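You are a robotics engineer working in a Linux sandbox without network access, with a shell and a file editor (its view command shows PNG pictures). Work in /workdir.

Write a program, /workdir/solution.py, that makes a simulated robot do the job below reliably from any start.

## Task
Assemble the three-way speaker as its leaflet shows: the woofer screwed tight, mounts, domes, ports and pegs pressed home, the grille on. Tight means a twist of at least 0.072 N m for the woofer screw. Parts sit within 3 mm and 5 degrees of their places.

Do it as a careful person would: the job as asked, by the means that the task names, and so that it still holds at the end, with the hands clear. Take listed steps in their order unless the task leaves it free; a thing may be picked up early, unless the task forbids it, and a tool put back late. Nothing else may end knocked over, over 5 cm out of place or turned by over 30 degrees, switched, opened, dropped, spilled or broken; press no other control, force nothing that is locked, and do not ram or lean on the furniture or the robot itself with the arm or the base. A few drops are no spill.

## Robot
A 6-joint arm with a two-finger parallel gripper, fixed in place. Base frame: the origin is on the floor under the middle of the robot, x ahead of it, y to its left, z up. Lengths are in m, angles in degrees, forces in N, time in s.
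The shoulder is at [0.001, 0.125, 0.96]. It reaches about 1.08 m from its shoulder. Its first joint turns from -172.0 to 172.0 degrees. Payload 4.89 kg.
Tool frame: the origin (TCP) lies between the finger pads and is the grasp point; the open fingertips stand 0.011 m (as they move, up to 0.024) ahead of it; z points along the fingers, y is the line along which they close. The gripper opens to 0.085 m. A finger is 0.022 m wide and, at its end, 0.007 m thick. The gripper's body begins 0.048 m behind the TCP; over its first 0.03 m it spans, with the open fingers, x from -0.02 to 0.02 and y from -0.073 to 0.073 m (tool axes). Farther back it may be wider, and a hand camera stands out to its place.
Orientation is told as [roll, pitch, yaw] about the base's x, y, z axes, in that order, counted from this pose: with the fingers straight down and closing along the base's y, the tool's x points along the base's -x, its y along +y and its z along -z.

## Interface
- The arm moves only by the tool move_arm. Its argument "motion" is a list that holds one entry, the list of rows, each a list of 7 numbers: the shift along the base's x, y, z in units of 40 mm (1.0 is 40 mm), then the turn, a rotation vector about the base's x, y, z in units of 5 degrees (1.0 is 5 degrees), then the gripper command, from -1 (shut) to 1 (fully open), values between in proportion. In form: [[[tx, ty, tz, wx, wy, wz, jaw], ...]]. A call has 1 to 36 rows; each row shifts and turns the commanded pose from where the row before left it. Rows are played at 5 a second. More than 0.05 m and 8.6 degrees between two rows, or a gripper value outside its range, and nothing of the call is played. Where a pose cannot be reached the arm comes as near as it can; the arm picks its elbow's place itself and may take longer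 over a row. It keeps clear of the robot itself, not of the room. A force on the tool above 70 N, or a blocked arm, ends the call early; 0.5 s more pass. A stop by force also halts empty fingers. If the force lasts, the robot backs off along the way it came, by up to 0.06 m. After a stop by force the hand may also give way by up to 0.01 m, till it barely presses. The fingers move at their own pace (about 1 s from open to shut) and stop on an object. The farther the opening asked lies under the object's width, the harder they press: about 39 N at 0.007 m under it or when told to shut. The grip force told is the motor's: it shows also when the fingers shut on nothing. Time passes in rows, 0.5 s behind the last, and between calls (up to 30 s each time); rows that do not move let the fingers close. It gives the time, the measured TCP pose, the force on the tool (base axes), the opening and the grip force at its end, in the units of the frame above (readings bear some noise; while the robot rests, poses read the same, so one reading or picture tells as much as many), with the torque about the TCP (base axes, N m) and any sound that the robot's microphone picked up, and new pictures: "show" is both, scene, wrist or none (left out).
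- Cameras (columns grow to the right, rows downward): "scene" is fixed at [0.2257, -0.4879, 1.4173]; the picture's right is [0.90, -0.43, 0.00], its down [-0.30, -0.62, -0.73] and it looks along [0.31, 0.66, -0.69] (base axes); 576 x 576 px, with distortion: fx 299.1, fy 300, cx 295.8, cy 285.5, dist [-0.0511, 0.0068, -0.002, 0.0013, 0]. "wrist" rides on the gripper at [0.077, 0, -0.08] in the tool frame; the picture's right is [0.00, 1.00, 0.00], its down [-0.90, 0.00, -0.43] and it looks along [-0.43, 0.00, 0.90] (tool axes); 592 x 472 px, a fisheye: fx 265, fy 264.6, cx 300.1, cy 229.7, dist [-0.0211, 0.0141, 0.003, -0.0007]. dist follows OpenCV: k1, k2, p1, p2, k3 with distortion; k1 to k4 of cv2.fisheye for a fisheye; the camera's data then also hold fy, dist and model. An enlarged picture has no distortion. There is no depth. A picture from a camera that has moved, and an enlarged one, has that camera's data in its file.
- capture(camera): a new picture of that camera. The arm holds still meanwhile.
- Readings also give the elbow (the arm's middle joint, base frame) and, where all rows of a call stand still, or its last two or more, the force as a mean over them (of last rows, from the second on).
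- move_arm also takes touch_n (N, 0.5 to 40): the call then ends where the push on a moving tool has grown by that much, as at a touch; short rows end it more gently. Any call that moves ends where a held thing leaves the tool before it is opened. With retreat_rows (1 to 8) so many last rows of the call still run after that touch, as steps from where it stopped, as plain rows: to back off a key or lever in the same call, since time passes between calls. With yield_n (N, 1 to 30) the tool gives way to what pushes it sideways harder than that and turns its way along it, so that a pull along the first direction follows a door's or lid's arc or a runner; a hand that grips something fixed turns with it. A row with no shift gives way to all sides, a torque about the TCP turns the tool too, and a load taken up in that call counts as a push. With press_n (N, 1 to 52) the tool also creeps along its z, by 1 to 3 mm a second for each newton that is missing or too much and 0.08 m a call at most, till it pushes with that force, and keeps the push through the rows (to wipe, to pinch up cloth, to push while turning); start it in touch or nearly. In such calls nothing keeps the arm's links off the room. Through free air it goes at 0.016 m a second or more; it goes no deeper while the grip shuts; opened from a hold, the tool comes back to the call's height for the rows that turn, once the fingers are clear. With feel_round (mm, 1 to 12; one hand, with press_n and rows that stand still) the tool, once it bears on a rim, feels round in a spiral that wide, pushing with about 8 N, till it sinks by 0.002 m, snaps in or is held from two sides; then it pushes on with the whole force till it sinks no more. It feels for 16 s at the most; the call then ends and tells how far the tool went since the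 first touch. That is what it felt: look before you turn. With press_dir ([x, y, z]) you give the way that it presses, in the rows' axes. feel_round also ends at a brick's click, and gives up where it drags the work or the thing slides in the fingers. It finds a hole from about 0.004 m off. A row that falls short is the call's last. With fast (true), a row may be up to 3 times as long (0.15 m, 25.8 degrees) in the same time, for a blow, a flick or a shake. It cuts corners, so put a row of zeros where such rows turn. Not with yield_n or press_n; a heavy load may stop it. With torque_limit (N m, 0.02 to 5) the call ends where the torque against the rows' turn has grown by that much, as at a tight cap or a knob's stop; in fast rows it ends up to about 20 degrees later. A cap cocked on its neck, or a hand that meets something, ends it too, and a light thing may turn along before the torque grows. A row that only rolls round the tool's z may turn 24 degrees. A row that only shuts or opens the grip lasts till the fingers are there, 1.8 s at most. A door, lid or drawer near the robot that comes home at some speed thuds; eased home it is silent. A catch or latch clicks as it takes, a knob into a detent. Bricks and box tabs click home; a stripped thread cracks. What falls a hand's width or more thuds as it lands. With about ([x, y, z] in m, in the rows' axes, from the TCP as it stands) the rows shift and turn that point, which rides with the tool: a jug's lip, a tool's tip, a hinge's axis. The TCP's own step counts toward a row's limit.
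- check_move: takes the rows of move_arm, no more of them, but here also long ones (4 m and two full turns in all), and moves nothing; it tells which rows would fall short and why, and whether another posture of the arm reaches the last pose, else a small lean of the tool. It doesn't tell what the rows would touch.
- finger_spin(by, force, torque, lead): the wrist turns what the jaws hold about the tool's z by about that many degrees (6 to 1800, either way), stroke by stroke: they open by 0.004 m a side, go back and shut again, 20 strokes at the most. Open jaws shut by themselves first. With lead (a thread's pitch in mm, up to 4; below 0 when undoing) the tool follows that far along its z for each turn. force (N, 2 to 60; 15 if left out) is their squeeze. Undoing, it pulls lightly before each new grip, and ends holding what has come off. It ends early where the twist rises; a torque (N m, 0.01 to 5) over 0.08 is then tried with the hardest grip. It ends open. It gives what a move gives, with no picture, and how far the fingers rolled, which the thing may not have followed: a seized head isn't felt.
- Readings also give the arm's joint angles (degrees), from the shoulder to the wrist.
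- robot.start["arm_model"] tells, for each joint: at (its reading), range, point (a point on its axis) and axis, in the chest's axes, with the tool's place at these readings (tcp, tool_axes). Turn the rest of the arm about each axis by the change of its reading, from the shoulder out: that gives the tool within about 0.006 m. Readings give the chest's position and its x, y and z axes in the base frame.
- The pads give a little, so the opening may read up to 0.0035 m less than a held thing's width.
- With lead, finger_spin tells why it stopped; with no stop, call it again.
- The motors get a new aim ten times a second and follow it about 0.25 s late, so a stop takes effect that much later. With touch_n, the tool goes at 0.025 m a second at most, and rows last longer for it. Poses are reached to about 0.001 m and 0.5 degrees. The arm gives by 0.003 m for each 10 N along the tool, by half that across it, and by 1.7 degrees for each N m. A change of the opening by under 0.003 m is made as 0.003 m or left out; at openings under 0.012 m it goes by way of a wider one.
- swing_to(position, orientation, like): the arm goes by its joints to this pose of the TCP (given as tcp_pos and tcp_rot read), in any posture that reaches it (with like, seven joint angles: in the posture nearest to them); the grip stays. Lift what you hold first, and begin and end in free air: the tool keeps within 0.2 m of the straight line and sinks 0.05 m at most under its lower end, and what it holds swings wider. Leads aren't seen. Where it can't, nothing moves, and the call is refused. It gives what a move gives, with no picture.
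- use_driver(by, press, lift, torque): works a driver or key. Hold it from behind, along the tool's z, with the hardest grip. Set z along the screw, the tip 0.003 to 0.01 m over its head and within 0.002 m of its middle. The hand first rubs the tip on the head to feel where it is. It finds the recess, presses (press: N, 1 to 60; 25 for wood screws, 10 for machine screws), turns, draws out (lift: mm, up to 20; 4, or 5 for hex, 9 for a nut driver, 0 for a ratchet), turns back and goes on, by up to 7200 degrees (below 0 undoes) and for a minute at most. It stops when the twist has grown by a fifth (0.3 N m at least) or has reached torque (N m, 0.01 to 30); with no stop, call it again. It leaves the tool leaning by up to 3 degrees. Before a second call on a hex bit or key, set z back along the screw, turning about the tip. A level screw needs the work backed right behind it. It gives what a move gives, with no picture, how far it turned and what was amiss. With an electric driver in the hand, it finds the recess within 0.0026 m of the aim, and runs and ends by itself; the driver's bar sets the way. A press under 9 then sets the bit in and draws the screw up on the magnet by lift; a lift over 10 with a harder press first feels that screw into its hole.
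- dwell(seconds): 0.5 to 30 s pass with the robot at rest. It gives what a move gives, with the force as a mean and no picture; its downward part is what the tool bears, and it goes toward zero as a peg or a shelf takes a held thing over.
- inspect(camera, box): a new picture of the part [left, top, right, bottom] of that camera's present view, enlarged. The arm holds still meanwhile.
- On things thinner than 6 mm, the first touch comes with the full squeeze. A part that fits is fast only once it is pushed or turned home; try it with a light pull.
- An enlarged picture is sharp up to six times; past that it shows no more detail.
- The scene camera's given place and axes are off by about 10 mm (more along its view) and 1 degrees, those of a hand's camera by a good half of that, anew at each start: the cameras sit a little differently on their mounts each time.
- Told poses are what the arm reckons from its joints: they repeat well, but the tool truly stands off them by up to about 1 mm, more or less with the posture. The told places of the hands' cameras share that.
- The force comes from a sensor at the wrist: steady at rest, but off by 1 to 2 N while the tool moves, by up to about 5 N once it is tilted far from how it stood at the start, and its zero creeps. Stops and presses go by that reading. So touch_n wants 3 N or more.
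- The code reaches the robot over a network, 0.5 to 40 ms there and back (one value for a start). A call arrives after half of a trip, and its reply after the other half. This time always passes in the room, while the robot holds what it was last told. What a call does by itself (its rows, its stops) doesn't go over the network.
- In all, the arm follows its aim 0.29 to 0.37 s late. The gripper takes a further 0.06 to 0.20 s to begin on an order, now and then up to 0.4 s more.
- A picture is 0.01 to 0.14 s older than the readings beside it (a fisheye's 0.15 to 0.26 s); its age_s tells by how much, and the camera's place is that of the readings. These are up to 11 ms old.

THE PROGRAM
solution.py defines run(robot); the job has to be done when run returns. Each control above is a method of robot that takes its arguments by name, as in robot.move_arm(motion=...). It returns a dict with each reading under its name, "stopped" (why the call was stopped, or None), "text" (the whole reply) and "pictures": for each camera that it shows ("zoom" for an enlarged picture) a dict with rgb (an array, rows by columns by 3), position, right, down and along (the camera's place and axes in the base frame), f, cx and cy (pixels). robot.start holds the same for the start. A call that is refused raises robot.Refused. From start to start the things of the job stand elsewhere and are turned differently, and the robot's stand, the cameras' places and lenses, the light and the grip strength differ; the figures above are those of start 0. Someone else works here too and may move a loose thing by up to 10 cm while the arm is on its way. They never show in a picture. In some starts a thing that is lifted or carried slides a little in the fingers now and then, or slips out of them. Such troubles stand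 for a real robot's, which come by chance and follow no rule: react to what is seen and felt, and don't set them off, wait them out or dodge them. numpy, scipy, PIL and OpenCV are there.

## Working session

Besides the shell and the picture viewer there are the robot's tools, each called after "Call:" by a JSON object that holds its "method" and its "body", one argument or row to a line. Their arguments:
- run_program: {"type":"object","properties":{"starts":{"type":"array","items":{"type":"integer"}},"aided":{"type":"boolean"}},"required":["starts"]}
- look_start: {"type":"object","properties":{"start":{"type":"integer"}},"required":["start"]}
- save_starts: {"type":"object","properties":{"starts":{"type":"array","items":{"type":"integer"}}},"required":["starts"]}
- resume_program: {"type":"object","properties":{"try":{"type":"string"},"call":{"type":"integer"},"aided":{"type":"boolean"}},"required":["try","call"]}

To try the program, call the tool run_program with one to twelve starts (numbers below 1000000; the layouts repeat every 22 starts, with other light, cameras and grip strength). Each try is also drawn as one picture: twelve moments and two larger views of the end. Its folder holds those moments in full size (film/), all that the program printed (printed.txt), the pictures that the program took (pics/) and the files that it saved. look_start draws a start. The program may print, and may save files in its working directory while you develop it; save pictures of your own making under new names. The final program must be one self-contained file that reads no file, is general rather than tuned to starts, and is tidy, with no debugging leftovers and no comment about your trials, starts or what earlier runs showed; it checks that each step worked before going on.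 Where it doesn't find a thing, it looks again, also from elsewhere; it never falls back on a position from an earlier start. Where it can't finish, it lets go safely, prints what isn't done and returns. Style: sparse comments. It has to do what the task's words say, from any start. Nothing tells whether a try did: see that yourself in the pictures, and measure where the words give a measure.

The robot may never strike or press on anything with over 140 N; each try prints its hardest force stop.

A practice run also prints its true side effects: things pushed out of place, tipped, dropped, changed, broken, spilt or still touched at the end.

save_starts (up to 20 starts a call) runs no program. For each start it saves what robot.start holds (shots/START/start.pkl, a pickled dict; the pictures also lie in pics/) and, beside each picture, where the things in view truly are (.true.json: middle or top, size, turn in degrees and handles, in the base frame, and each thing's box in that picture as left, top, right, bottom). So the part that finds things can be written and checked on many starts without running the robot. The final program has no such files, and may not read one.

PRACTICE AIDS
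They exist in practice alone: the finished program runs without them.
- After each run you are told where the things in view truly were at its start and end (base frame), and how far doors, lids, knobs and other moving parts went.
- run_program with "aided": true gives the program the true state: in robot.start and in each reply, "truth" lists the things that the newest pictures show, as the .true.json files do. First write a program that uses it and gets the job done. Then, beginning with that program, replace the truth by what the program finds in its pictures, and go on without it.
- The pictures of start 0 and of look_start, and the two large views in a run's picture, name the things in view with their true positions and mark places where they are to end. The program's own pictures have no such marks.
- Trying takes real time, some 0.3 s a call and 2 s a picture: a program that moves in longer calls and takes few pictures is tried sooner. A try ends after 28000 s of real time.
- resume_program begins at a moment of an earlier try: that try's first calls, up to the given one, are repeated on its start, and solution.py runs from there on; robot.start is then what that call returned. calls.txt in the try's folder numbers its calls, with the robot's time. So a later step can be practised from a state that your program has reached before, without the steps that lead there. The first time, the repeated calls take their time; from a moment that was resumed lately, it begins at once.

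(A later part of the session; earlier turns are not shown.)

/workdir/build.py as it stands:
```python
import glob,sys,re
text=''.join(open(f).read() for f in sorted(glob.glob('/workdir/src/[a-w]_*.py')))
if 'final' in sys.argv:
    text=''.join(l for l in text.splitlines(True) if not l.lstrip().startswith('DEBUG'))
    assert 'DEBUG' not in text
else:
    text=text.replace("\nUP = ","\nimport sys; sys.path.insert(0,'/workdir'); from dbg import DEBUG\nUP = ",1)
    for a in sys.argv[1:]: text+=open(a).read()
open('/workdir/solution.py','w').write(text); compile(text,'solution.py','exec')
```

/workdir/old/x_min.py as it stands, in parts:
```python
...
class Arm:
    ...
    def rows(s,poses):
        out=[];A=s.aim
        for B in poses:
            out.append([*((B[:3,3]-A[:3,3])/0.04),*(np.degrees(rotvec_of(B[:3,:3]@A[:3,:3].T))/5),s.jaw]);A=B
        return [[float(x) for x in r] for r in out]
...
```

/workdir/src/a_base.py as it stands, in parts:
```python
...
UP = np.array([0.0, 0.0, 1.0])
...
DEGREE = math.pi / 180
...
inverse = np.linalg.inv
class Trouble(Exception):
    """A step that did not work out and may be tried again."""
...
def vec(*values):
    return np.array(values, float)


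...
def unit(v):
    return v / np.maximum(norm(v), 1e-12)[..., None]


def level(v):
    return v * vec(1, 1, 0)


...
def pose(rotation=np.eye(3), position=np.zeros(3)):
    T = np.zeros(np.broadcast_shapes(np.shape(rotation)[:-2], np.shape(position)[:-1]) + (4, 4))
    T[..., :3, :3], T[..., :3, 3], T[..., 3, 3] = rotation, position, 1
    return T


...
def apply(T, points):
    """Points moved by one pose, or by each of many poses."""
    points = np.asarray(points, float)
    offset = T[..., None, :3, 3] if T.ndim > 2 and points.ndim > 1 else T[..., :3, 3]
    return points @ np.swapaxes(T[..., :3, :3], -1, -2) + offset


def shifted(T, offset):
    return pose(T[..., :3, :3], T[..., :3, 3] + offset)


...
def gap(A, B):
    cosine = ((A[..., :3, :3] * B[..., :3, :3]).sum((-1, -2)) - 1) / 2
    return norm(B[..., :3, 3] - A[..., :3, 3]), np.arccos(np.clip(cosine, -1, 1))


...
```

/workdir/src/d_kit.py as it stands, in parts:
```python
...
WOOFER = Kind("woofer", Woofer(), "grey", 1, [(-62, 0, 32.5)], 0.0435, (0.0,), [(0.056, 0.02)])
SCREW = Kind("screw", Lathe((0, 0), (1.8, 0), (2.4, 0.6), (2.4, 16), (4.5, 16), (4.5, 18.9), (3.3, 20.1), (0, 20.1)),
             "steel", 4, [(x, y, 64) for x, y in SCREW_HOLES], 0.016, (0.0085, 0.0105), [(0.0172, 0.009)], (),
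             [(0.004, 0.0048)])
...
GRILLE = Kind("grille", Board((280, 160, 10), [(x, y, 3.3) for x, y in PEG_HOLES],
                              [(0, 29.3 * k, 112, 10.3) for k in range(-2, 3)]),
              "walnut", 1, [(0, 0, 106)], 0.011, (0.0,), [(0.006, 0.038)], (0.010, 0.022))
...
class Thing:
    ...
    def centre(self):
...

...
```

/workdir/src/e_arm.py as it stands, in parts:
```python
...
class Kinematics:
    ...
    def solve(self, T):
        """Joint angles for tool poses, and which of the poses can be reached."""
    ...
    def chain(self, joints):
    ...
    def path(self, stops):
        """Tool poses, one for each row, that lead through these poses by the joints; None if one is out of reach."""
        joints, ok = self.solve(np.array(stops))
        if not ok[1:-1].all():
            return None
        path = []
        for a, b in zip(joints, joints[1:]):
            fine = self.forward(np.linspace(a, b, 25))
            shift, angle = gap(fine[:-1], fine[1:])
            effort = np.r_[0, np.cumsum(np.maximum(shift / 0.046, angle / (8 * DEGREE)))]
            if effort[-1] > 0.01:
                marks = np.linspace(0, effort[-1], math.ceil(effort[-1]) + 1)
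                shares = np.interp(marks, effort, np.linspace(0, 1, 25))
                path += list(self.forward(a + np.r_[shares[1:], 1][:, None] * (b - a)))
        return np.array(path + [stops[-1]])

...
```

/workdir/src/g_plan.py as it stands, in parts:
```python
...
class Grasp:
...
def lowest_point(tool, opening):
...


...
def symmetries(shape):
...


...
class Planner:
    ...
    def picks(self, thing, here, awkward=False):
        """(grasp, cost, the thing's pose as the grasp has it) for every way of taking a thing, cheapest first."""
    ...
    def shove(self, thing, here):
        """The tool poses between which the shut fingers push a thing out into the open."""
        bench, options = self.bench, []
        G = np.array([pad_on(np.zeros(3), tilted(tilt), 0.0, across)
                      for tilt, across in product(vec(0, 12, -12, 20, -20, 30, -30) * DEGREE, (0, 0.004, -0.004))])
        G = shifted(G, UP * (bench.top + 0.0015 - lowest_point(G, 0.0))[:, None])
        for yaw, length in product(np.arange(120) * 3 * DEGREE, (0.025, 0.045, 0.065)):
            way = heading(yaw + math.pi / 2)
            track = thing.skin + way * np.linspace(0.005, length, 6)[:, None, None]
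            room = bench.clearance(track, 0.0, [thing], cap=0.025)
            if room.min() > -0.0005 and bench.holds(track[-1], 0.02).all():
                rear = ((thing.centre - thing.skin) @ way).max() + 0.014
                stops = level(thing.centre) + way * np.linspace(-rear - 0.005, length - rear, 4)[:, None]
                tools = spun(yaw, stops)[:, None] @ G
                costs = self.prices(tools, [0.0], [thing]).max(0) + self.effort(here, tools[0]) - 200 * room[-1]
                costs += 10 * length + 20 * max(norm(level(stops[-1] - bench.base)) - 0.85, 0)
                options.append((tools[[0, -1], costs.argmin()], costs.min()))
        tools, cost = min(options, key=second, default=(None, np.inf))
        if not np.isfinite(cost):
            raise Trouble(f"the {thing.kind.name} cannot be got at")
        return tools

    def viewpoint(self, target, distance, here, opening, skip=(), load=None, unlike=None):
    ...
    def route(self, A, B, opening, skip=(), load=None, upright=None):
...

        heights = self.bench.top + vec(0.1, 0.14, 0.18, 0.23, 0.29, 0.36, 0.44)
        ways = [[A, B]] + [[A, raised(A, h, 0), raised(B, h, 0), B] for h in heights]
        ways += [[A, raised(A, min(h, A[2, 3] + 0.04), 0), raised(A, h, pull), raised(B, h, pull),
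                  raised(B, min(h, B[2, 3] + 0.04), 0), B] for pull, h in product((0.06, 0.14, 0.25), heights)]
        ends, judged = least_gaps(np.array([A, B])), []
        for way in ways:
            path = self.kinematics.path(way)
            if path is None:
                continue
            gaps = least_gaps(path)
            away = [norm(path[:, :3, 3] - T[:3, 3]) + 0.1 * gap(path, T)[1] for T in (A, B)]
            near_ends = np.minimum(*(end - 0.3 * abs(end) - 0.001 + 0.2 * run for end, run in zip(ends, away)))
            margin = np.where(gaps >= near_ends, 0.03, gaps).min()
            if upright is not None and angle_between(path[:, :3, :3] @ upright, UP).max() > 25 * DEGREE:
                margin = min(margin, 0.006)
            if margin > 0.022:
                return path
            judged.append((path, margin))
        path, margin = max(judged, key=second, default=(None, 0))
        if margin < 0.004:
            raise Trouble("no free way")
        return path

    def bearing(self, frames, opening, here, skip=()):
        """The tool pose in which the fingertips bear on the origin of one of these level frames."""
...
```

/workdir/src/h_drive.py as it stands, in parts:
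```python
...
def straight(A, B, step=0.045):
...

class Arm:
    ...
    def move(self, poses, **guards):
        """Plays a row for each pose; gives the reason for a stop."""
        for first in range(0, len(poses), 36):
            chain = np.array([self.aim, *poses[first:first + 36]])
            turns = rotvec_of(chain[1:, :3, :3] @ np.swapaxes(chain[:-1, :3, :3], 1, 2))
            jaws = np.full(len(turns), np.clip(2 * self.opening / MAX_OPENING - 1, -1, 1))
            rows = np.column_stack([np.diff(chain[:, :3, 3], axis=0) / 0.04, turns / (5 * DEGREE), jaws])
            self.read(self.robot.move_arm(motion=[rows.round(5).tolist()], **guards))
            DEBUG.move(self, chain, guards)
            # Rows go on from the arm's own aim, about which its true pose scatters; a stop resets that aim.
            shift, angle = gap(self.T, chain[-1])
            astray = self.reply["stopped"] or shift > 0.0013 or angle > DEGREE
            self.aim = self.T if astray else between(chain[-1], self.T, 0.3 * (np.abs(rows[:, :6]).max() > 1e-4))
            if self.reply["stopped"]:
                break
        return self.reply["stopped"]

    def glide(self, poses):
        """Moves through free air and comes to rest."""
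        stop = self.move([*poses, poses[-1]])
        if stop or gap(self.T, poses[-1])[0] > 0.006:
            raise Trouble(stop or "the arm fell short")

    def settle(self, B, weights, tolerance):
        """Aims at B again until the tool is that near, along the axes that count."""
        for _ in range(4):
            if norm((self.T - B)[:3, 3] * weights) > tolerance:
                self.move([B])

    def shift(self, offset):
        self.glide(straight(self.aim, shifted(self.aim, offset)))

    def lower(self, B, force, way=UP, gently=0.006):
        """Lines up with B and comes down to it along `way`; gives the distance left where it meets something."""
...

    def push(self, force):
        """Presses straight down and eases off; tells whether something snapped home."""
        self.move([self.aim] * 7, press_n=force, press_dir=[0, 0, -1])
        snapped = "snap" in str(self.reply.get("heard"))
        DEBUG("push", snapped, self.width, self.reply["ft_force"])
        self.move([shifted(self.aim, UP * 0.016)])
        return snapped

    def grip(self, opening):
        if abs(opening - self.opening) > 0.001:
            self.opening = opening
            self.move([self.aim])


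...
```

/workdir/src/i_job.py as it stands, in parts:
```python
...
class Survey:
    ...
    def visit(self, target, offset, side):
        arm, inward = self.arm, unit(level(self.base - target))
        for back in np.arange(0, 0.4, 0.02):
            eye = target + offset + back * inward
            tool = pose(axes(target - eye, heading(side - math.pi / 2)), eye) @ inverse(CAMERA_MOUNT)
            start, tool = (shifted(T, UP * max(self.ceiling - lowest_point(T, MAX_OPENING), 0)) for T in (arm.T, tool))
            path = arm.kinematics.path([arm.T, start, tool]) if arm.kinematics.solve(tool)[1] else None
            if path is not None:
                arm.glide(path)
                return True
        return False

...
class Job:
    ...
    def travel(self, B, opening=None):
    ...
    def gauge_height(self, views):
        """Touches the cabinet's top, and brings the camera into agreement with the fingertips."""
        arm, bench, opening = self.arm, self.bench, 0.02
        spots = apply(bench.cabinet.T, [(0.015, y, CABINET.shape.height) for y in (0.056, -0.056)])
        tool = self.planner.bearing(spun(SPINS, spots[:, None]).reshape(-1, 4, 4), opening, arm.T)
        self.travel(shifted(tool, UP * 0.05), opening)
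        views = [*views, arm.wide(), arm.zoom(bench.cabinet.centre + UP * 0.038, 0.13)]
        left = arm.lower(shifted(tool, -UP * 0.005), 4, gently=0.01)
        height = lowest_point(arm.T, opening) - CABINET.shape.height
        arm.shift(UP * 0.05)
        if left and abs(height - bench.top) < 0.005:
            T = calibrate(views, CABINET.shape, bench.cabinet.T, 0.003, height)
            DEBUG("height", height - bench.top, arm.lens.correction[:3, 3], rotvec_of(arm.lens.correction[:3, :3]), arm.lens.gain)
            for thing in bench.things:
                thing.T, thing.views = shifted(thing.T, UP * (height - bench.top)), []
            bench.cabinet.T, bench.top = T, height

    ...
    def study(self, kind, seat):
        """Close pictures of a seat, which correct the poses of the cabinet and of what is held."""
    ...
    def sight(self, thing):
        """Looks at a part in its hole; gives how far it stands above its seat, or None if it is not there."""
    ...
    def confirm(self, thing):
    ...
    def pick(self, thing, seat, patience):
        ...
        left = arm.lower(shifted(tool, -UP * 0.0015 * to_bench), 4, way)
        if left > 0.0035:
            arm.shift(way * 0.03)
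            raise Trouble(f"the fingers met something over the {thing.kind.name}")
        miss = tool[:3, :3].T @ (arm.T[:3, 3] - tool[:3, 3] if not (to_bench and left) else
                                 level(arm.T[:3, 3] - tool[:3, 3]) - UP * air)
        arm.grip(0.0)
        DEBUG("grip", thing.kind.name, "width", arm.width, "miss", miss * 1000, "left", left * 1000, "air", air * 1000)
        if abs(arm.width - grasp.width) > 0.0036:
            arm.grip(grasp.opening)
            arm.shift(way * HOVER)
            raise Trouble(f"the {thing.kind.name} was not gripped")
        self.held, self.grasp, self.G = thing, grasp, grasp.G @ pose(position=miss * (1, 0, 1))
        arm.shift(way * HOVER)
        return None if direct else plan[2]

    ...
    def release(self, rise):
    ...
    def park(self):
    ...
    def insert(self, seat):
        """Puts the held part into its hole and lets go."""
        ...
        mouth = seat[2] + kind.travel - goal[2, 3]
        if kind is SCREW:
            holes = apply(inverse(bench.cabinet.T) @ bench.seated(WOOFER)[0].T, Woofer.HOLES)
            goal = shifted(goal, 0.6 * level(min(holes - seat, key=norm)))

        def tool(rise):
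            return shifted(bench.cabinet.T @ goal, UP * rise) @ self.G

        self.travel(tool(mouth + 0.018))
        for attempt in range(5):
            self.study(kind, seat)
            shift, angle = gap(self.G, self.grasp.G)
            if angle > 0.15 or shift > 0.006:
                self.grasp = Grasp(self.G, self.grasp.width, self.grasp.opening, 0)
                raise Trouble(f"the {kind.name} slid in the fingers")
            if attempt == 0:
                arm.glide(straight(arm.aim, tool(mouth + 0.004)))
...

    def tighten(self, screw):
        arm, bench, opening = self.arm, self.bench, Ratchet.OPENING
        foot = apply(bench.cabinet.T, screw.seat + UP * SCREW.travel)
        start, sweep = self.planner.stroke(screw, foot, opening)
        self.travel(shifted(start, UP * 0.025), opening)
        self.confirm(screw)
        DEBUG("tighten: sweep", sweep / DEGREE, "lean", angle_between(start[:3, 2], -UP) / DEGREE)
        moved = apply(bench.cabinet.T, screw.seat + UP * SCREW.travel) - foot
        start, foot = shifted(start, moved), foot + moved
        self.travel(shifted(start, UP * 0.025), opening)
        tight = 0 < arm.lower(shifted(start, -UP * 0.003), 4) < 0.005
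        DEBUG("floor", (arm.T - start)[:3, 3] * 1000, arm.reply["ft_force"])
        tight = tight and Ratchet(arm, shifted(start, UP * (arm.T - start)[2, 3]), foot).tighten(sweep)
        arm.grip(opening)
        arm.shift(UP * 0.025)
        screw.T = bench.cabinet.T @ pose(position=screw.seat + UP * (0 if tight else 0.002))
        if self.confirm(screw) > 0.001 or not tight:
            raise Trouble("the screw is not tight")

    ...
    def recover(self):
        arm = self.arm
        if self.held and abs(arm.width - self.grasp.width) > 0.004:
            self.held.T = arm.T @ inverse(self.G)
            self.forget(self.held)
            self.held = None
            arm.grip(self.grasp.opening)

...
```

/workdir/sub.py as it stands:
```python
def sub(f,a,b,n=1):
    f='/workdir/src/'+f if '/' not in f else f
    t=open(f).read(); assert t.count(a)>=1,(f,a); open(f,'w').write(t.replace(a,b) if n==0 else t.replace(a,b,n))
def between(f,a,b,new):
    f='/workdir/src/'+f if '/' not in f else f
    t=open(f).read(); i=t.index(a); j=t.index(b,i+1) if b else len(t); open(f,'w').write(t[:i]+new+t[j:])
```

```bash
cd /workdir; cat > /tmp/e.py <<'E'
import sys; sys.path.insert(0,'/workdir')
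from sub import *
# arm
between('h_drive.py','    def glide(self','    def settle(','''    def glide(self, poses):
        """Moves through free air and comes to rest."""
        for _ in range(4):
            stop = self.move([*poses, poses[-1], poses[-1]])
            # Open fingers that have only borne on a part are also told that it has left them.
            if stop and not ("left the tool" in stop and self.opening > 0):
                raise Trouble(stop.split(";")[0])
            shifts, angles = gap(np.array(poses), self.T)
            if not stop and shifts[-1] < 0.003:
                return
            nearest = (shifts + 0.1 * angles).argmin()
            poses = [*straight(self.aim, poses[nearest]), *poses[nearest + 1:]]
        raise Trouble("the arm fell short")

''')
between('h_drive.py','    def push(self','    def grip(','''    def push(self, force):
        """Presses straight down and comes away; tells whether something snapped home."""
        self.move([self.aim] * 7, press_n=force, press_dir=[0, 0, -1])
        snapped = "snap" in str(self.reply.get("heard"))
        DEBUG("push", snapped, self.width, self.reply["ft_force"])
        self.glide(straight(self.T, shifted(self.T, UP * 0.035)))
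        return snapped

''')
sub('h_drive.py','''            astray = self.reply["stopped"] or shift > 0.0013 or angle > DEGREE
            self.aim = self.T if astray else between(chain[-1], self.T, 0.3 * (np.abs(rows[:, :6]).max() > 1e-4))
''','''            astray = self.reply["stopped"] or shift > 0.0013 or angle > DEGREE
            self.aim = self.T if astray else between(chain[-1], self.T, 0.3 * (np.abs(rows[:, :6]).max() > 1e-4))
''')
sub('h_drive.py','self.glide(straight(self.T, shifted(self.T, UP * 0.035)))','self.shift(UP * 0.035)')
# paths
sub('e_arm.py','''that lead through these poses by the joints; None if one is out of reach."""
        joints, ok = self.solve(np.array(stops))
        if not ok[1:-1].all():
            return None
        path = []
''','''that lead by the joints through these poses or as near as can be."""
        joints, path = self.solve(np.array(stops))[0], []
        joints[1:-1] = np.clip(joints[1:-1], *self.LIMITS.T)
''')
sub('g_plan.py','''            if path is None:
                continue
''','')
sub('g_plan.py','''        path, margin = max(judged, key=second, default=(None, 0))''','''        path, margin = max(judged, key=second)''')
sub('i_job.py','''            path = arm.kinematics.path([arm.T, start, tool]) if arm.kinematics.solve(tool)[1] else None
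            if path is not None:
                arm.glide(path)
''','''            if arm.kinematics.solve(tool)[1]:
                arm.glide(arm.kinematics.path([arm.T, start, tool]))
''')
# shove
sub('g_plan.py','''for tilt, across in product(vec(0, 12, -12, 20, -20, 30, -30) * DEGREE, (0, 0.004, -0.004))])
        G = shifted(G, UP * (bench.top + 0.0015 - lowest_point(G, 0.0))[:, None])
''','''for tilt, across in product(vec(0, 12, -12, 20, -20, 30, -30) * DEGREE, vec(0, 4, -4, 7, -7) / 1000)])
        heights = bench.top + 0.0012 - lowest_point(G, 0.0)
        G = shifted(G, UP * heights[:, None])[heights < min(thing.centre[2], bench.top + 0.007) - 0.0005]
''')
sub('g_plan.py','''        tools, cost = min(options, key=second, default=(None, np.inf))
        if not np.isfinite(cost):
            raise Trouble(f"the {thing.kind.name} cannot be got at")
        return tools
''','''        options = sorted((option for option in options if np.isfinite(option[1])), key=second)
        if not options:
            raise Trouble(f"the {thing.kind.name} cannot be got at")
        return next((tools for tools, _ in options[:60:4] if self.frees(thing, tools)), options[0][0])

    def frees(self, thing, tools):
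        """Whether a thing can be taken once it has been pushed from one tool pose to the other."""
        before, push = thing.T, (tools[1] - tools[0])[:3, 3]
        thing.T = shifted(before, push - 0.005 * unit(push))
        picks, thing.T = self.picks(thing, tools[1], awkward=True), before
        return bool(picks) and picks[0][1] < 2.2
''')
# pick
sub('i_job.py','''        if abs(arm.width - grasp.width) > 0.0036:
            arm.grip(grasp.opening)''','''        if not direct and 0.003 < arm.width < grasp.width - 0.0036:
            grasp = Grasp(grasp.G, arm.width, grasp.opening, 0)
        if abs(arm.width - grasp.width) > 0.0036:
            arm.grip(grasp.opening)''')
sub('i_job.py','abs(arm.width - self.grasp.width) > 0.004:','abs(arm.width - self.grasp.width) > min(0.004, self.grasp.width / 2):')
between('i_job.py','''        self.travel(tool(mouth + 0.018))''','    def tighten(','''        small = kind.shape.width < 0.02
        for nudge in vec(0, 0, 0.7, -0.7, 1.3, -1.3) / 1000:
            self.travel(tool(mouth + 0.018))
            self.study(kind, seat)
            shift, angle = gap(self.G, self.grasp.G)
            if angle > 0.15 or shift > 0.006:
                self.grasp = Grasp(self.G, self.grasp.width, self.grasp.opening, 0)
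                raise Trouble(f"the {kind.name} slid in the fingers")
            if kind is WOOFER and arm.lower(tool(0.003), 6) == 0:
                self.study(kind, seat)
            # What the camera tells least well is the distance along its line of sight.
            target = shifted(tool(-0.001 * (kind.release == (0.0,))), nudge * unit(level(thing.centre - self.eye)))
            left = arm.lower(target, 6 if small or kind.shape.symmetry else 12, gently=min(mouth + 0.002, 0.014))
            DEBUG("insert", kind.name, "left", left * 1000, "of", mouth * 1000, "off", (arm.T - tool(0))[:3, 3] * 1000, arm.reply["ft_force"])
            if mouth - left > (0.0055 if kind is SCREW else 0.003):
                self.release(0.025 + kind.shape.height / 3)
                thing.seat = seat
                return thing
            arm.shift(UP * (mouth - left + 0.016))
        self.park()
        raise Trouble(f"the {kind.name} does not go into its hole")

    def press(self, thing):
        arm, bench, kind = self.arm, self.bench, thing.kind
        height, opening = kind.straddle
        frames = bench.cabinet.T @ pose(position=thing.seat + UP * height) @ symmetries(kind.shape)
        rise = max(apply(inverse(bench.cabinet.T), thing.T[:3, 3])[2] - thing.seat[2], 0)
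        goal = inverse(bench.cabinet.T) @ self.planner.bearing(frames, opening, arm.T, [thing])
        for force in (15,) if kind is GRILLE else (36, 48):
            self.travel(shifted(bench.cabinet.T @ goal, UP * (rise + kind.shape.height - height + 0.012)), opening)
            self.study(kind, thing.seat)
            arm.lower(shifted(bench.cabinet.T @ goal, UP * rise), 6, gently=0.003)
            if arm.push(force):
                thing.T = shifted(thing.T, -UP * rise)
                return
            rise = max(self.confirm(thing), 0)
        if rise > 0.0014:
            raise Trouble(f"the {kind.name} does not go home")

''')
E
python3 /tmp/e.py; python3 build.py; grep -n "def push" -A8 src/h_drive.py; grep -n "def lower" -A8 src/h_drive.py; python3 t45.py 14,0.607,0.396 1,0.978,0.187
```

```text
92:    def push(self, force):
93-        """Presses straight down and comes away; tells whether something snapped home."""
94-        self.move([self.aim] * 7, press_n=force, press_dir=[0, 0, -1])
95-        snapped = "snap" in str(self.reply.get("heard"))
96-        DEBUG("push", snapped, self.width, self.reply["ft_force"])
97-        self.shift(UP * 0.035)
98-        return snapped
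99-
100-    def grip(self, opening):
84:    def lower(self, B, force, way=UP, gently=0.006):
85-        """Lines up with B and comes down to it along `way`; gives the distance left where it meets something."""
86-        height = max((self.aim - B)[:3, 3] @ way, 0.001)
87-        above, near = (shifted(B, way * rise) for rise in (height, min(height, gently)))
88-        poses = straight(self.aim, above) + straight(above, near, 0.02) + straight(near, B, 0.0015)
89-        stop = self.move([*poses, B], touch_n=force)
90-        return max((self.T - B)[:3, 3] @ way, 1e-6) if stop else 0.0
91-
92-    def push(self, force):
3.019317150115967 [22.9539 36.6239 20.9801] [-52.0201 -46.8391   0.    ] 11.999999999999986 (array([0.0029, 0.0065]), array([0.0012, 0.0012]))
632 0.5593510025661173
2.1316661834716797 [-20.2603 -20.0132  23.9485] [33.4565 37.1572  0.    ] 19.999999999999993 (array([0.0015, 0.0077]), array([0.0012, 0.0012]))
124 2.1636503669289837
```

```bash
cd /workdir; cat > /tmp/e.py <<'E'
import sys; sys.path.insert(0,'/workdir')
from sub import *
between('h_drive.py','    def lower(self','    def push(','''    def lower(self, B, force, way=UP, gently=(0.006, 0.0)):
        """Comes down to B along `way`, gently between two heights over it; gives the distance left at a touch."""
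        height = max((self.aim - B)[:3, 3] @ way, 0.001)
        above, high, low = (shifted(B, way * rise) for rise in np.clip((height, *gently), 0, height))
        poses = straight(self.aim, above) + straight(above, high, 0.02) + straight(high, low, 0.0015)
        stop = self.move([*poses, *straight(low, B, 0.02)], touch_n=force)
        return max((self.T - B)[:3, 3] @ way, 1e-6) if stop else 0.0

''')
sub('i_job.py','gently=min(mouth + 0.002, 0.014))','gently=(mouth + 0.003, mouth - 0.008))')
sub('i_job.py','gently=0.003)','gently=(0.003, 0.0))')
sub('i_job.py','gently=0.01)','gently=(0.01, 0.0))')
E
python3 /tmp/e.py; python3 build.py; grep -n "gently" src/*.py
```

```text
src/h_drive.py:84:    def lower(self, B, force, way=UP, gently=(0.006, 0.0)):
src/h_drive.py:85:        """Comes down to B along `way`, gently between two heights over it; gives the distance left at a touch."""
src/h_drive.py:87:        above, high, low = (shifted(B, way * rise) for rise in np.clip((height, *gently), 0, height))
src/i_job.py:111:        left = arm.lower(shifted(tool, -UP * 0.005), 4, gently=(0.01, 0.0))
src/i_job.py:381:            left = arm.lower(target, 6 if small or kind.shape.symmetry else 12, gently=(mouth + 0.003, mouth - 0.008))
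src/i_job.py:400:            arm.lower(shifted(bench.cabinet.T @ goal, UP * rise), 6, gently=(0.003, 0.0))
```

Call:
{"method": "run_program", "body": {
  "starts": [45,44,48,24,38,39]
}}

```text
start 45: the program ran to its end; ended at 1653 s after 777 calls; force stops 1, the hardest at 70 N; side effects: none; picture: runs/031_start45/film.png
truly, at the start (base frame, m): three-way cabinet middle [0.752, 0.474, 0.758], turned 137.0 degrees; square woofer middle [1.019, 0.371, 0.753], turned 147.0 degrees; slatted grille middle [0.511, 0.683, 0.725], turned -41.0 degrees; midrange mount middle [0.548, 0.387, 0.74], turned 99.0 degrees; dome midrange middle [0.946, 0.244, 0.739], turned -128.0 degrees; tweeter mount middle [0.663, 0.355, 0.735], turned -49.0 degrees; dome tweeter middle [0.875, 0.086, 0.734], turned -113.0 degrees; bass port middle [0.619, 0.242, 0.736], turned 142.0 degrees; bass port middle [0.848, 0.285, 0.736], turned 117.0 degrees; grille peg middle [0.516, 0.68, 0.737], turned -155.0 degrees; grille peg middle [0.584, 0.705, 0.737], turned -146.0 degrees; grille peg middle [0.615, 0.392, 0.727], turned -149.0 degrees; grille peg middle [0.651, 0.291, 0.727], turned 68.0 degrees; peg block middle [0.424, 0.537, 0.73], turned -45.0 degrees
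truly, at the end (base frame, m): three-way cabinet middle [0.751, 0.473, 0.758], turned 137.0 degrees; square woofer middle [0.796, 0.43, 0.785], turned 137.0 degrees; slatted grille middle [0.511, 0.683, 0.725], turned -41.0 degrees; midrange mount middle [0.733, 0.489, 0.782], turned 87.0 degrees; dome midrange middle [0.733, 0.489, 0.795], turned -111.0 degrees; tweeter mount middle [0.678, 0.541, 0.787], turned -33.0 degrees; dome tweeter middle [0.678, 0.541, 0.8], turned -80.0 degrees; bass port middle [0.668, 0.483, 0.778], turned 135.0 degrees; bass port middle [0.734, 0.555, 0.778], turned 149.0 degrees; grille peg middle [0.614, 0.511, 0.812], turned -178.0 degrees; grille peg middle [0.707, 0.608, 0.819], turned -178.0 degrees; grille peg middle [0.889, 0.435, 0.812], turned 176.0 degrees; grille peg middle [0.798, 0.339, 0.811], turned 152.0 degrees; leaflet middle [0.895, 0.7, 0.853], turned -36.0 degrees; peg block middle [0.424, 0.537, 0.73], turned -45.0 degrees
truly, parts that move: way bar (green end pushed in: it drives in; red: o slides from -5 (shut) to 5 (open) mm: 5 at the start, 5 to 5 on the way, 5 at the end; electric cross screwdriver shaft turns from 0 (shut) to 360 (open) degrees: 0 at the start, 0 to 0 on the way, 0 at the end
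the cabinet was not found; trying again
the screw does not go into its hole; trying again
the tweeter dome was not gripped; trying again
the tweeter dome is not where it was; trying again
the port does not go into its hole; trying again
the peg is not in its place; trying again
the peg is not where it was; trying again
the peg is not where it was; trying again
the peg is not where it was; trying again
the peg is not where it was; trying again
the peg is not where it was
Not done: peg 4 home, grille home

start 44: the program ran to its end; ended at 462 s after 244 calls; force stops 0; side effects: none; picture: runs/031_start44/film.png
truly, at the start (base frame, m): three-way cabinet middle [0.761, 0.528, 0.758], turned 45.0 degrees; square woofer middle [0.876, 0.364, 0.753], turned -53.0 degrees; slatted grille middle [0.513, 0.739, 0.725], turned -26.0 degrees; midrange mount middle [0.521, 0.38, 0.74], turned -158.0 degrees; dome midrange middle [0.834, 0.237, 0.739], turned -73.0 degrees; tweeter mount middle [0.692, 0.255, 0.735], turned -67.0 degrees; dome tweeter middle [0.788, 0.08, 0.734], turned 165.0 degrees; bass port middle [0.604, 0.266, 0.736], turned 62.0 degrees; bass port middle [0.947, 0.055, 0.736], turned -11.0 degrees; grille peg middle [0.539, 0.661, 0.737], turned 7.0 degrees; grille peg middle [0.575, 0.703, 0.736], turned 64.0 degrees; grille peg middle [0.598, 0.727, 0.737], turned 115.0 degrees; grille peg middle [0.486, 0.648, 0.732], turned -92.0 degrees; peg block middle [0.424, 0.537, 0.73], turned -45.0 degrees
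truly, at the end (base frame, m): three-way cabinet middle [0.761, 0.528, 0.758], turned 45.0 degrees; square woofer middle [0.717, 0.484, 0.785], turned -45.0 degrees; slatted grille middle [0.513, 0.739, 0.725], turned -26.0 degrees; woofer screw middle [0.717, 0.536, 0.799], turned 121.0 degrees; woofer screw middle [0.85, 0.362, 0.723], turned 27.0 degrees; midrange mount middle [0.521, 0.38, 0.74], turned -158.0 degrees; dome midrange middle [0.834, 0.237, 0.739], turned -73.0 degrees; tweeter mount middle [0.692, 0.255, 0.735], turned -67.0 degrees; dome tweeter middle [0.788, 0.08, 0.734], turned 165.0 degrees; bass port middle [0.604, 0.266, 0.736], turned 62.0 degrees; bass port middle [0.947, 0.055, 0.736], turned -11.0 degrees; grille peg middle [0.539, 0.661, 0.737], turned 7.0 degrees; grille peg middle [0.575, 0.703, 0.736], turned 64.0 degrees; grille peg middle [0.598, 0.727, 0.737], turned 115.0 degrees; grille peg middle [0.486, 0.648, 0.732], turned -92.0 degrees; leaflet middle [0.959, 0.692, 0.853], turned -45.0 degrees
truly, parts that move: way bar (green end pushed in: it drives in; red: o slides from -5 (shut) to 5 (open) mm: 5 at the start, 5 to 5 on the way, 5 at the end; electric cross screwdriver shaft turns from 0 (shut) to 360 (open) degrees: 0 at the start, 0 to 0 on the way, 0 at the end
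stopped in row 12: the held thing left the tool; trying again
the screw was not gripped; trying again
the screw is not where it was; trying again
stopped in row 20: the held thing left the tool; trying again
the screw does not go into its hole; trying again
the screw slid in the fingers
Not done: screw 4 set in, screw 1 tight, screw 2 tight, screw 3 tight, screw 4 tight, midrange mount home, tweeter mount home, midrange dome home, tweeter dome home, port 1 home, port 2 home, peg 1 home, peg 2 home, peg 3 home, peg 4 home, grille home

start 48: the program ran to its end; ended at 1019 s after 550 calls; force stops 0; side effects: none; picture: runs/031_start48/film.png
truly, at the start (base frame, m): three-way cabinet middle [0.799, 0.458, 0.758], turned 146.0 degrees; square woofer middle [1.031, 0.345, 0.753], turned -77.0 degrees; slatted grille middle [0.533, 0.685, 0.725], turned -46.0 degrees; midrange mount middle [0.571, 0.382, 0.74], turned 26.0 degrees; dome midrange middle [0.854, 0.226, 0.739], turned -54.0 degrees; tweeter mount middle [0.661, 0.334, 0.735], turned -34.0 degrees; dome tweeter middle [0.928, 0.136, 0.734], turned 100.0 degrees; bass port middle [0.599, 0.272, 0.736], turned 32.0 degrees; bass port middle [0.935, 0.033, 0.736], turned -95.0 degrees; grille peg middle [0.55, 0.552, 0.737], turned -122.0 degrees; grille peg middle [0.529, 0.5, 0.727], turned -133.0 degrees; grille peg middle [0.655, 0.193, 0.727], turned 112.0 degrees; grille peg middle [0.716, 0.269, 0.727], turned -172.0 degrees; screw block middle [0.824, 0.131, 0.73], turned -45.0 degrees
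truly, at the end (base frame, m): three-way cabinet middle [0.799, 0.457, 0.758], turned 145.0 degrees; square woofer middle [0.85, 0.422, 0.785], turned -35.0 degrees; slatted grille middle [0.533, 0.685, 0.725], turned -46.0 degrees; midrange mount middle [0.779, 0.474, 0.81], turned 51.0 degrees; dome midrange middle [0.854, 0.226, 0.739], turned -54.0 degrees; tweeter mount middle [0.661, 0.334, 0.735], turned -34.0 degrees; dome tweeter middle [0.928, 0.136, 0.734], turned 100.0 degrees; bass port middle [0.599, 0.272, 0.736], turned 32.0 degrees; bass port middle [0.935, 0.033, 0.736], turned -95.0 degrees; grille peg middle [0.55, 0.552, 0.737], turned -122.0 degrees; grille peg middle [0.529, 0.5, 0.727], turned -133.0 degrees; grille peg middle [0.655, 0.193, 0.727], turned 112.0 degrees; grille peg middle [0.716, 0.269, 0.727], turned -172.0 degrees; leaflet middle [1.006, 0.636, 0.853], turned -46.0 degrees; peg block middle [0.434, 0.543, 0.73], turned -46.0 degrees
truly, parts that move: way bar (green end pushed in: it drives in; red: o slides from -5 (shut) to 5 (open) mm: 5 at the start, 5 to 5 on the way, 5 at the end; electric cross screwdriver shaft turns from 0 (shut) to 360 (open) degrees: 0 at the start, 0 to 0 on the way, 0 at the end
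the screw is not tight; trying again
the midrange mount is not in its place; trying again
the midrange mount is not where it was; trying again
the midrange mount is not where it was; trying again
the midrange mount is not where it was; trying again
no place to look from; trying again
no place to look from
Not done: midrange mount home, tweeter mount home, midrange dome home, tweeter dome home, port 1 home, port 2 home, peg 1 home, peg 2 home, peg 3 home, peg 4 home, grille home

start 24: the program ran to its end; ended at 1731 s after 921 calls; force stops 0; side effects: none; picture: runs/031_start24/film.png
truly, at the start (base frame, m): three-way cabinet middle [0.736, 0.235, 0.758], turned 46.0 degrees; square woofer middle [0.913, 0.173, 0.753], turned 42.0 degrees; slatted grille middle [0.476, 0.472, 0.725], turned -45.0 degrees; woofer screw middle [0.851, -0.132, 0.723], turned -51.0 degrees; midrange mount middle [0.484, 0.144, 0.74], turned -131.0 degrees; dome midrange middle [0.81, 0.059, 0.739], turned -14.0 degrees; tweeter mount middle [0.675, 0.449, 0.735], turned 43.0 degrees; dome tweeter middle [0.856, -0.012, 0.734], turned -167.0 degrees; bass port middle [0.551, 0.075, 0.736], turned -7.0 degrees; bass port middle [0.626, -0.005, 0.736], turned -3.0 degrees; grille peg middle [0.542, 0.257, 0.727], turned -116.0 degrees; grille peg middle [0.25, 0.325, 0.727], turned -148.0 degrees; grille peg middle [0.388, 0.482, 0.727], turned 46.0 degrees; grille peg middle [0.394, 0.245, 0.727], turned -72.0 degrees
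truly, at the end (base frame, m): three-way cabinet middle [0.733, 0.234, 0.758], turned 46.0 degrees; square woofer middle [0.689, 0.19, 0.785], turned 46.0 degrees; slatted grille middle [0.733, 0.235, 0.837], turned -134.0 degrees; midrange mount middle [0.75, 0.251, 0.782], turned 139.0 degrees; dome midrange middle [0.75, 0.251, 0.795], turned -3.0 degrees; tweeter mount middle [0.803, 0.306, 0.787], turned 27.0 degrees; dome tweeter middle [0.803, 0.306, 0.8], turned -135.0 degrees; bass port middle [0.816, 0.249, 0.778], turned 114.0 degrees; bass port middle [0.746, 0.317, 0.778], turned 123.0 degrees; grille peg middle [0.869, 0.278, 0.812], turned 135.0 degrees; grille peg middle [0.598, 0.19, 0.812], turned 31.0 degrees; grille peg middle [0.693, 0.098, 0.812], turned -144.0 degrees; leaflet middle [0.918, 0.44, 0.853], turned -46.0 degrees; electric cross screwdriver middle [0.991, -0.095, 0.879], turned 39.0 degrees
truly, parts that move: way bar (green end pushed in: it drives in; red: o slides from -5 (shut) to 5 (open) mm: 5 at the start, 5 to 5 on the way, 5 at the end
the screw does not go into its hole; trying again
the screw does not go into its hole; trying again
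the screw does not go into its hole; trying again
the screw does not go into its hole; trying again
the peg is not in its place; trying again
the grille does not go home; trying again
the grille does not go home; trying again
the grille does not go home; trying again
the grille does not go home; trying again
the grille does not go home; trying again
the grille does not go home
Not done: grille home

start 38: the program ran to its end; ended at 1248 s after 631 calls; force stops 0; side effects: none; picture: runs/031_start38/film.png
truly, at the start (base frame, m): three-way cabinet middle [0.495, -0.566, 0.758], turned -135.0 degrees; square woofer middle [0.411, -0.795, 0.753], turned 27.0 degrees; slatted grille middle [0.804, -0.41, 0.725], turned -158.0 degrees; woofer screw middle [0.277, -0.61, 0.723], turned -143.0 degrees; woofer screw middle [0.487, -0.424, 0.723], turned 65.0 degrees; woofer screw middle [0.325, -0.639, 0.723], turned 171.0 degrees; midrange mount middle [0.647, -0.613, 0.74], turned -106.0 degrees; dome midrange middle [0.285, -0.744, 0.739], turned 6.0 degrees; tweeter mount middle [0.438, -0.389, 0.735], turned -33.0 degrees; dome tweeter middle [0.061, -0.698, 0.734], turned 117.0 degrees; bass port middle [0.305, -0.487, 0.736], turned 71.0 degrees; bass port middle [0.387, -0.506, 0.736], turned -126.0 degrees; grille peg middle [0.732, -0.496, 0.736], turned 14.0 degrees; grille peg middle [0.736, -0.4, 0.736], turned -163.0 degrees; grille peg middle [0.836, -0.363, 0.727], turned 110.0 degrees; grille peg middle [0.467, -0.28, 0.727], turned -17.0 degrees
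truly, at the end (base frame, m): three-way cabinet middle [0.494, -0.566, 0.758], turned -135.0 degrees; square woofer middle [0.538, -0.522, 0.785], turned 45.0 degrees; slatted grille middle [0.804, -0.41, 0.725], turned -158.0 degrees; woofer screw middle [0.538, -0.574, 0.794], turned -123.0 degrees; woofer screw middle [0.59, -0.521, 0.794], turned 36.0 degrees; woofer screw middle [0.538, -0.469, 0.794], turned 57.0 degrees; woofer screw middle [0.485, -0.522, 0.794], turned 107.0 degrees; midrange mount middle [0.477, -0.583, 0.782], turned -76.0 degrees; dome midrange middle [0.477, -0.583, 0.795], turned 19.0 degrees; tweeter mount middle [0.424, -0.637, 0.787], turned -48.0 degrees; dome tweeter middle [0.424, -0.637, 0.8], turned 146.0 degrees; bass port middle [0.481, -0.649, 0.778], turned 43.0 degrees; bass port middle [0.411, -0.58, 0.778], turned 50.0 degrees; grille peg middle [0.452, -0.702, 0.812], turned 45.0 degrees; grille peg middle [0.63, -0.523, 0.812], turned -146.0 degrees; grille peg middle [0.536, -0.43, 0.812], turned 61.0 degrees
truly, parts that move: way bar (green end pushed in: it drives in; red: o slides from -5 (shut) to 5 (open) mm: 5 at the start, 5 to 5 on the way, 5 at the end
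the midrange dome is not where it was; trying again
the peg is not where it was; trying again
the peg is not where it was; trying again
the arm fell short; trying again
the arm fell short; trying again
the arm fell short; trying again
the arm fell short; trying again
the arm fell short
Not done: peg 4 home, grille home

start 39: the program did not end by itself; ended at 83 s after 61 calls; force stops 0; side effects: none; picture: runs/031_start39/film.png
truly, at the start (base frame, m): three-way cabinet middle [0.766, 0.325, 0.758], turned 135.0 degrees; square woofer middle [0.985, 0.237, 0.753], turned -54.0 degrees; slatted grille middle [0.528, 0.599, 0.725], turned -34.0 degrees; woofer screw middle [0.588, 0.155, 0.723], turned -53.0 degrees; midrange mount middle [0.516, 0.286, 0.74], turned 73.0 degrees; dome midrange middle [0.953, 0.113, 0.739], turned -135.0 degrees; tweeter mount middle [0.608, 0.258, 0.735], turned 134.0 degrees; dome tweeter middle [0.749, -0.013, 0.734], turned -41.0 degrees; bass port middle [0.665, 0.099, 0.736], turned -49.0 degrees; bass port middle [0.922, -0.071, 0.736], turned -96.0 degrees; grille peg middle [0.543, 0.626, 0.737], turned -65.0 degrees; grille peg middle [0.524, 0.182, 0.727], turned 145.0 degrees; grille peg middle [0.701, 0.569, 0.727], turned -19.0 degrees; grille peg middle [0.348, 0.54, 0.727], turned 27.0 degrees; screw block middle [0.788, 0.025, 0.73], turned -45.0 degrees
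truly, at the end (base frame, m): three-way cabinet middle [0.766, 0.325, 0.758], turned 135.0 degrees; square woofer middle [0.985, 0.237, 0.753], turned -54.0 degrees; slatted grille middle [0.528, 0.599, 0.725], turned -34.0 degrees; woofer screw middle [0.88, 0.099, 0.723], turned -54.0 degrees; woofer screw middle [0.737, 0.171, 0.723], turned 127.0 degrees; woofer screw middle [0.695, 0.196, 0.724], turned -164.0 degrees; woofer screw middle [0.588, 0.155, 0.723], turned -53.0 degrees; midrange mount middle [0.516, 0.286, 0.74], turned 73.0 degrees; dome midrange middle [0.953, 0.113, 0.739], turned -135.0 degrees; tweeter mount middle [0.608, 0.258, 0.735], turned 134.0 degrees; dome tweeter middle [0.749, -0.013, 0.734], turned -41.0 degrees; bass port middle [0.665, 0.099, 0.736], turned -49.0 degrees; bass port middle [0.922, -0.071, 0.736], turned -96.0 degrees; grille peg middle [0.543, 0.626, 0.737], turned -65.0 degrees; grille peg middle [0.524, 0.182, 0.727], turned 145.0 degrees; grille peg middle [0.701, 0.569, 0.727], turned -19.0 degrees
```

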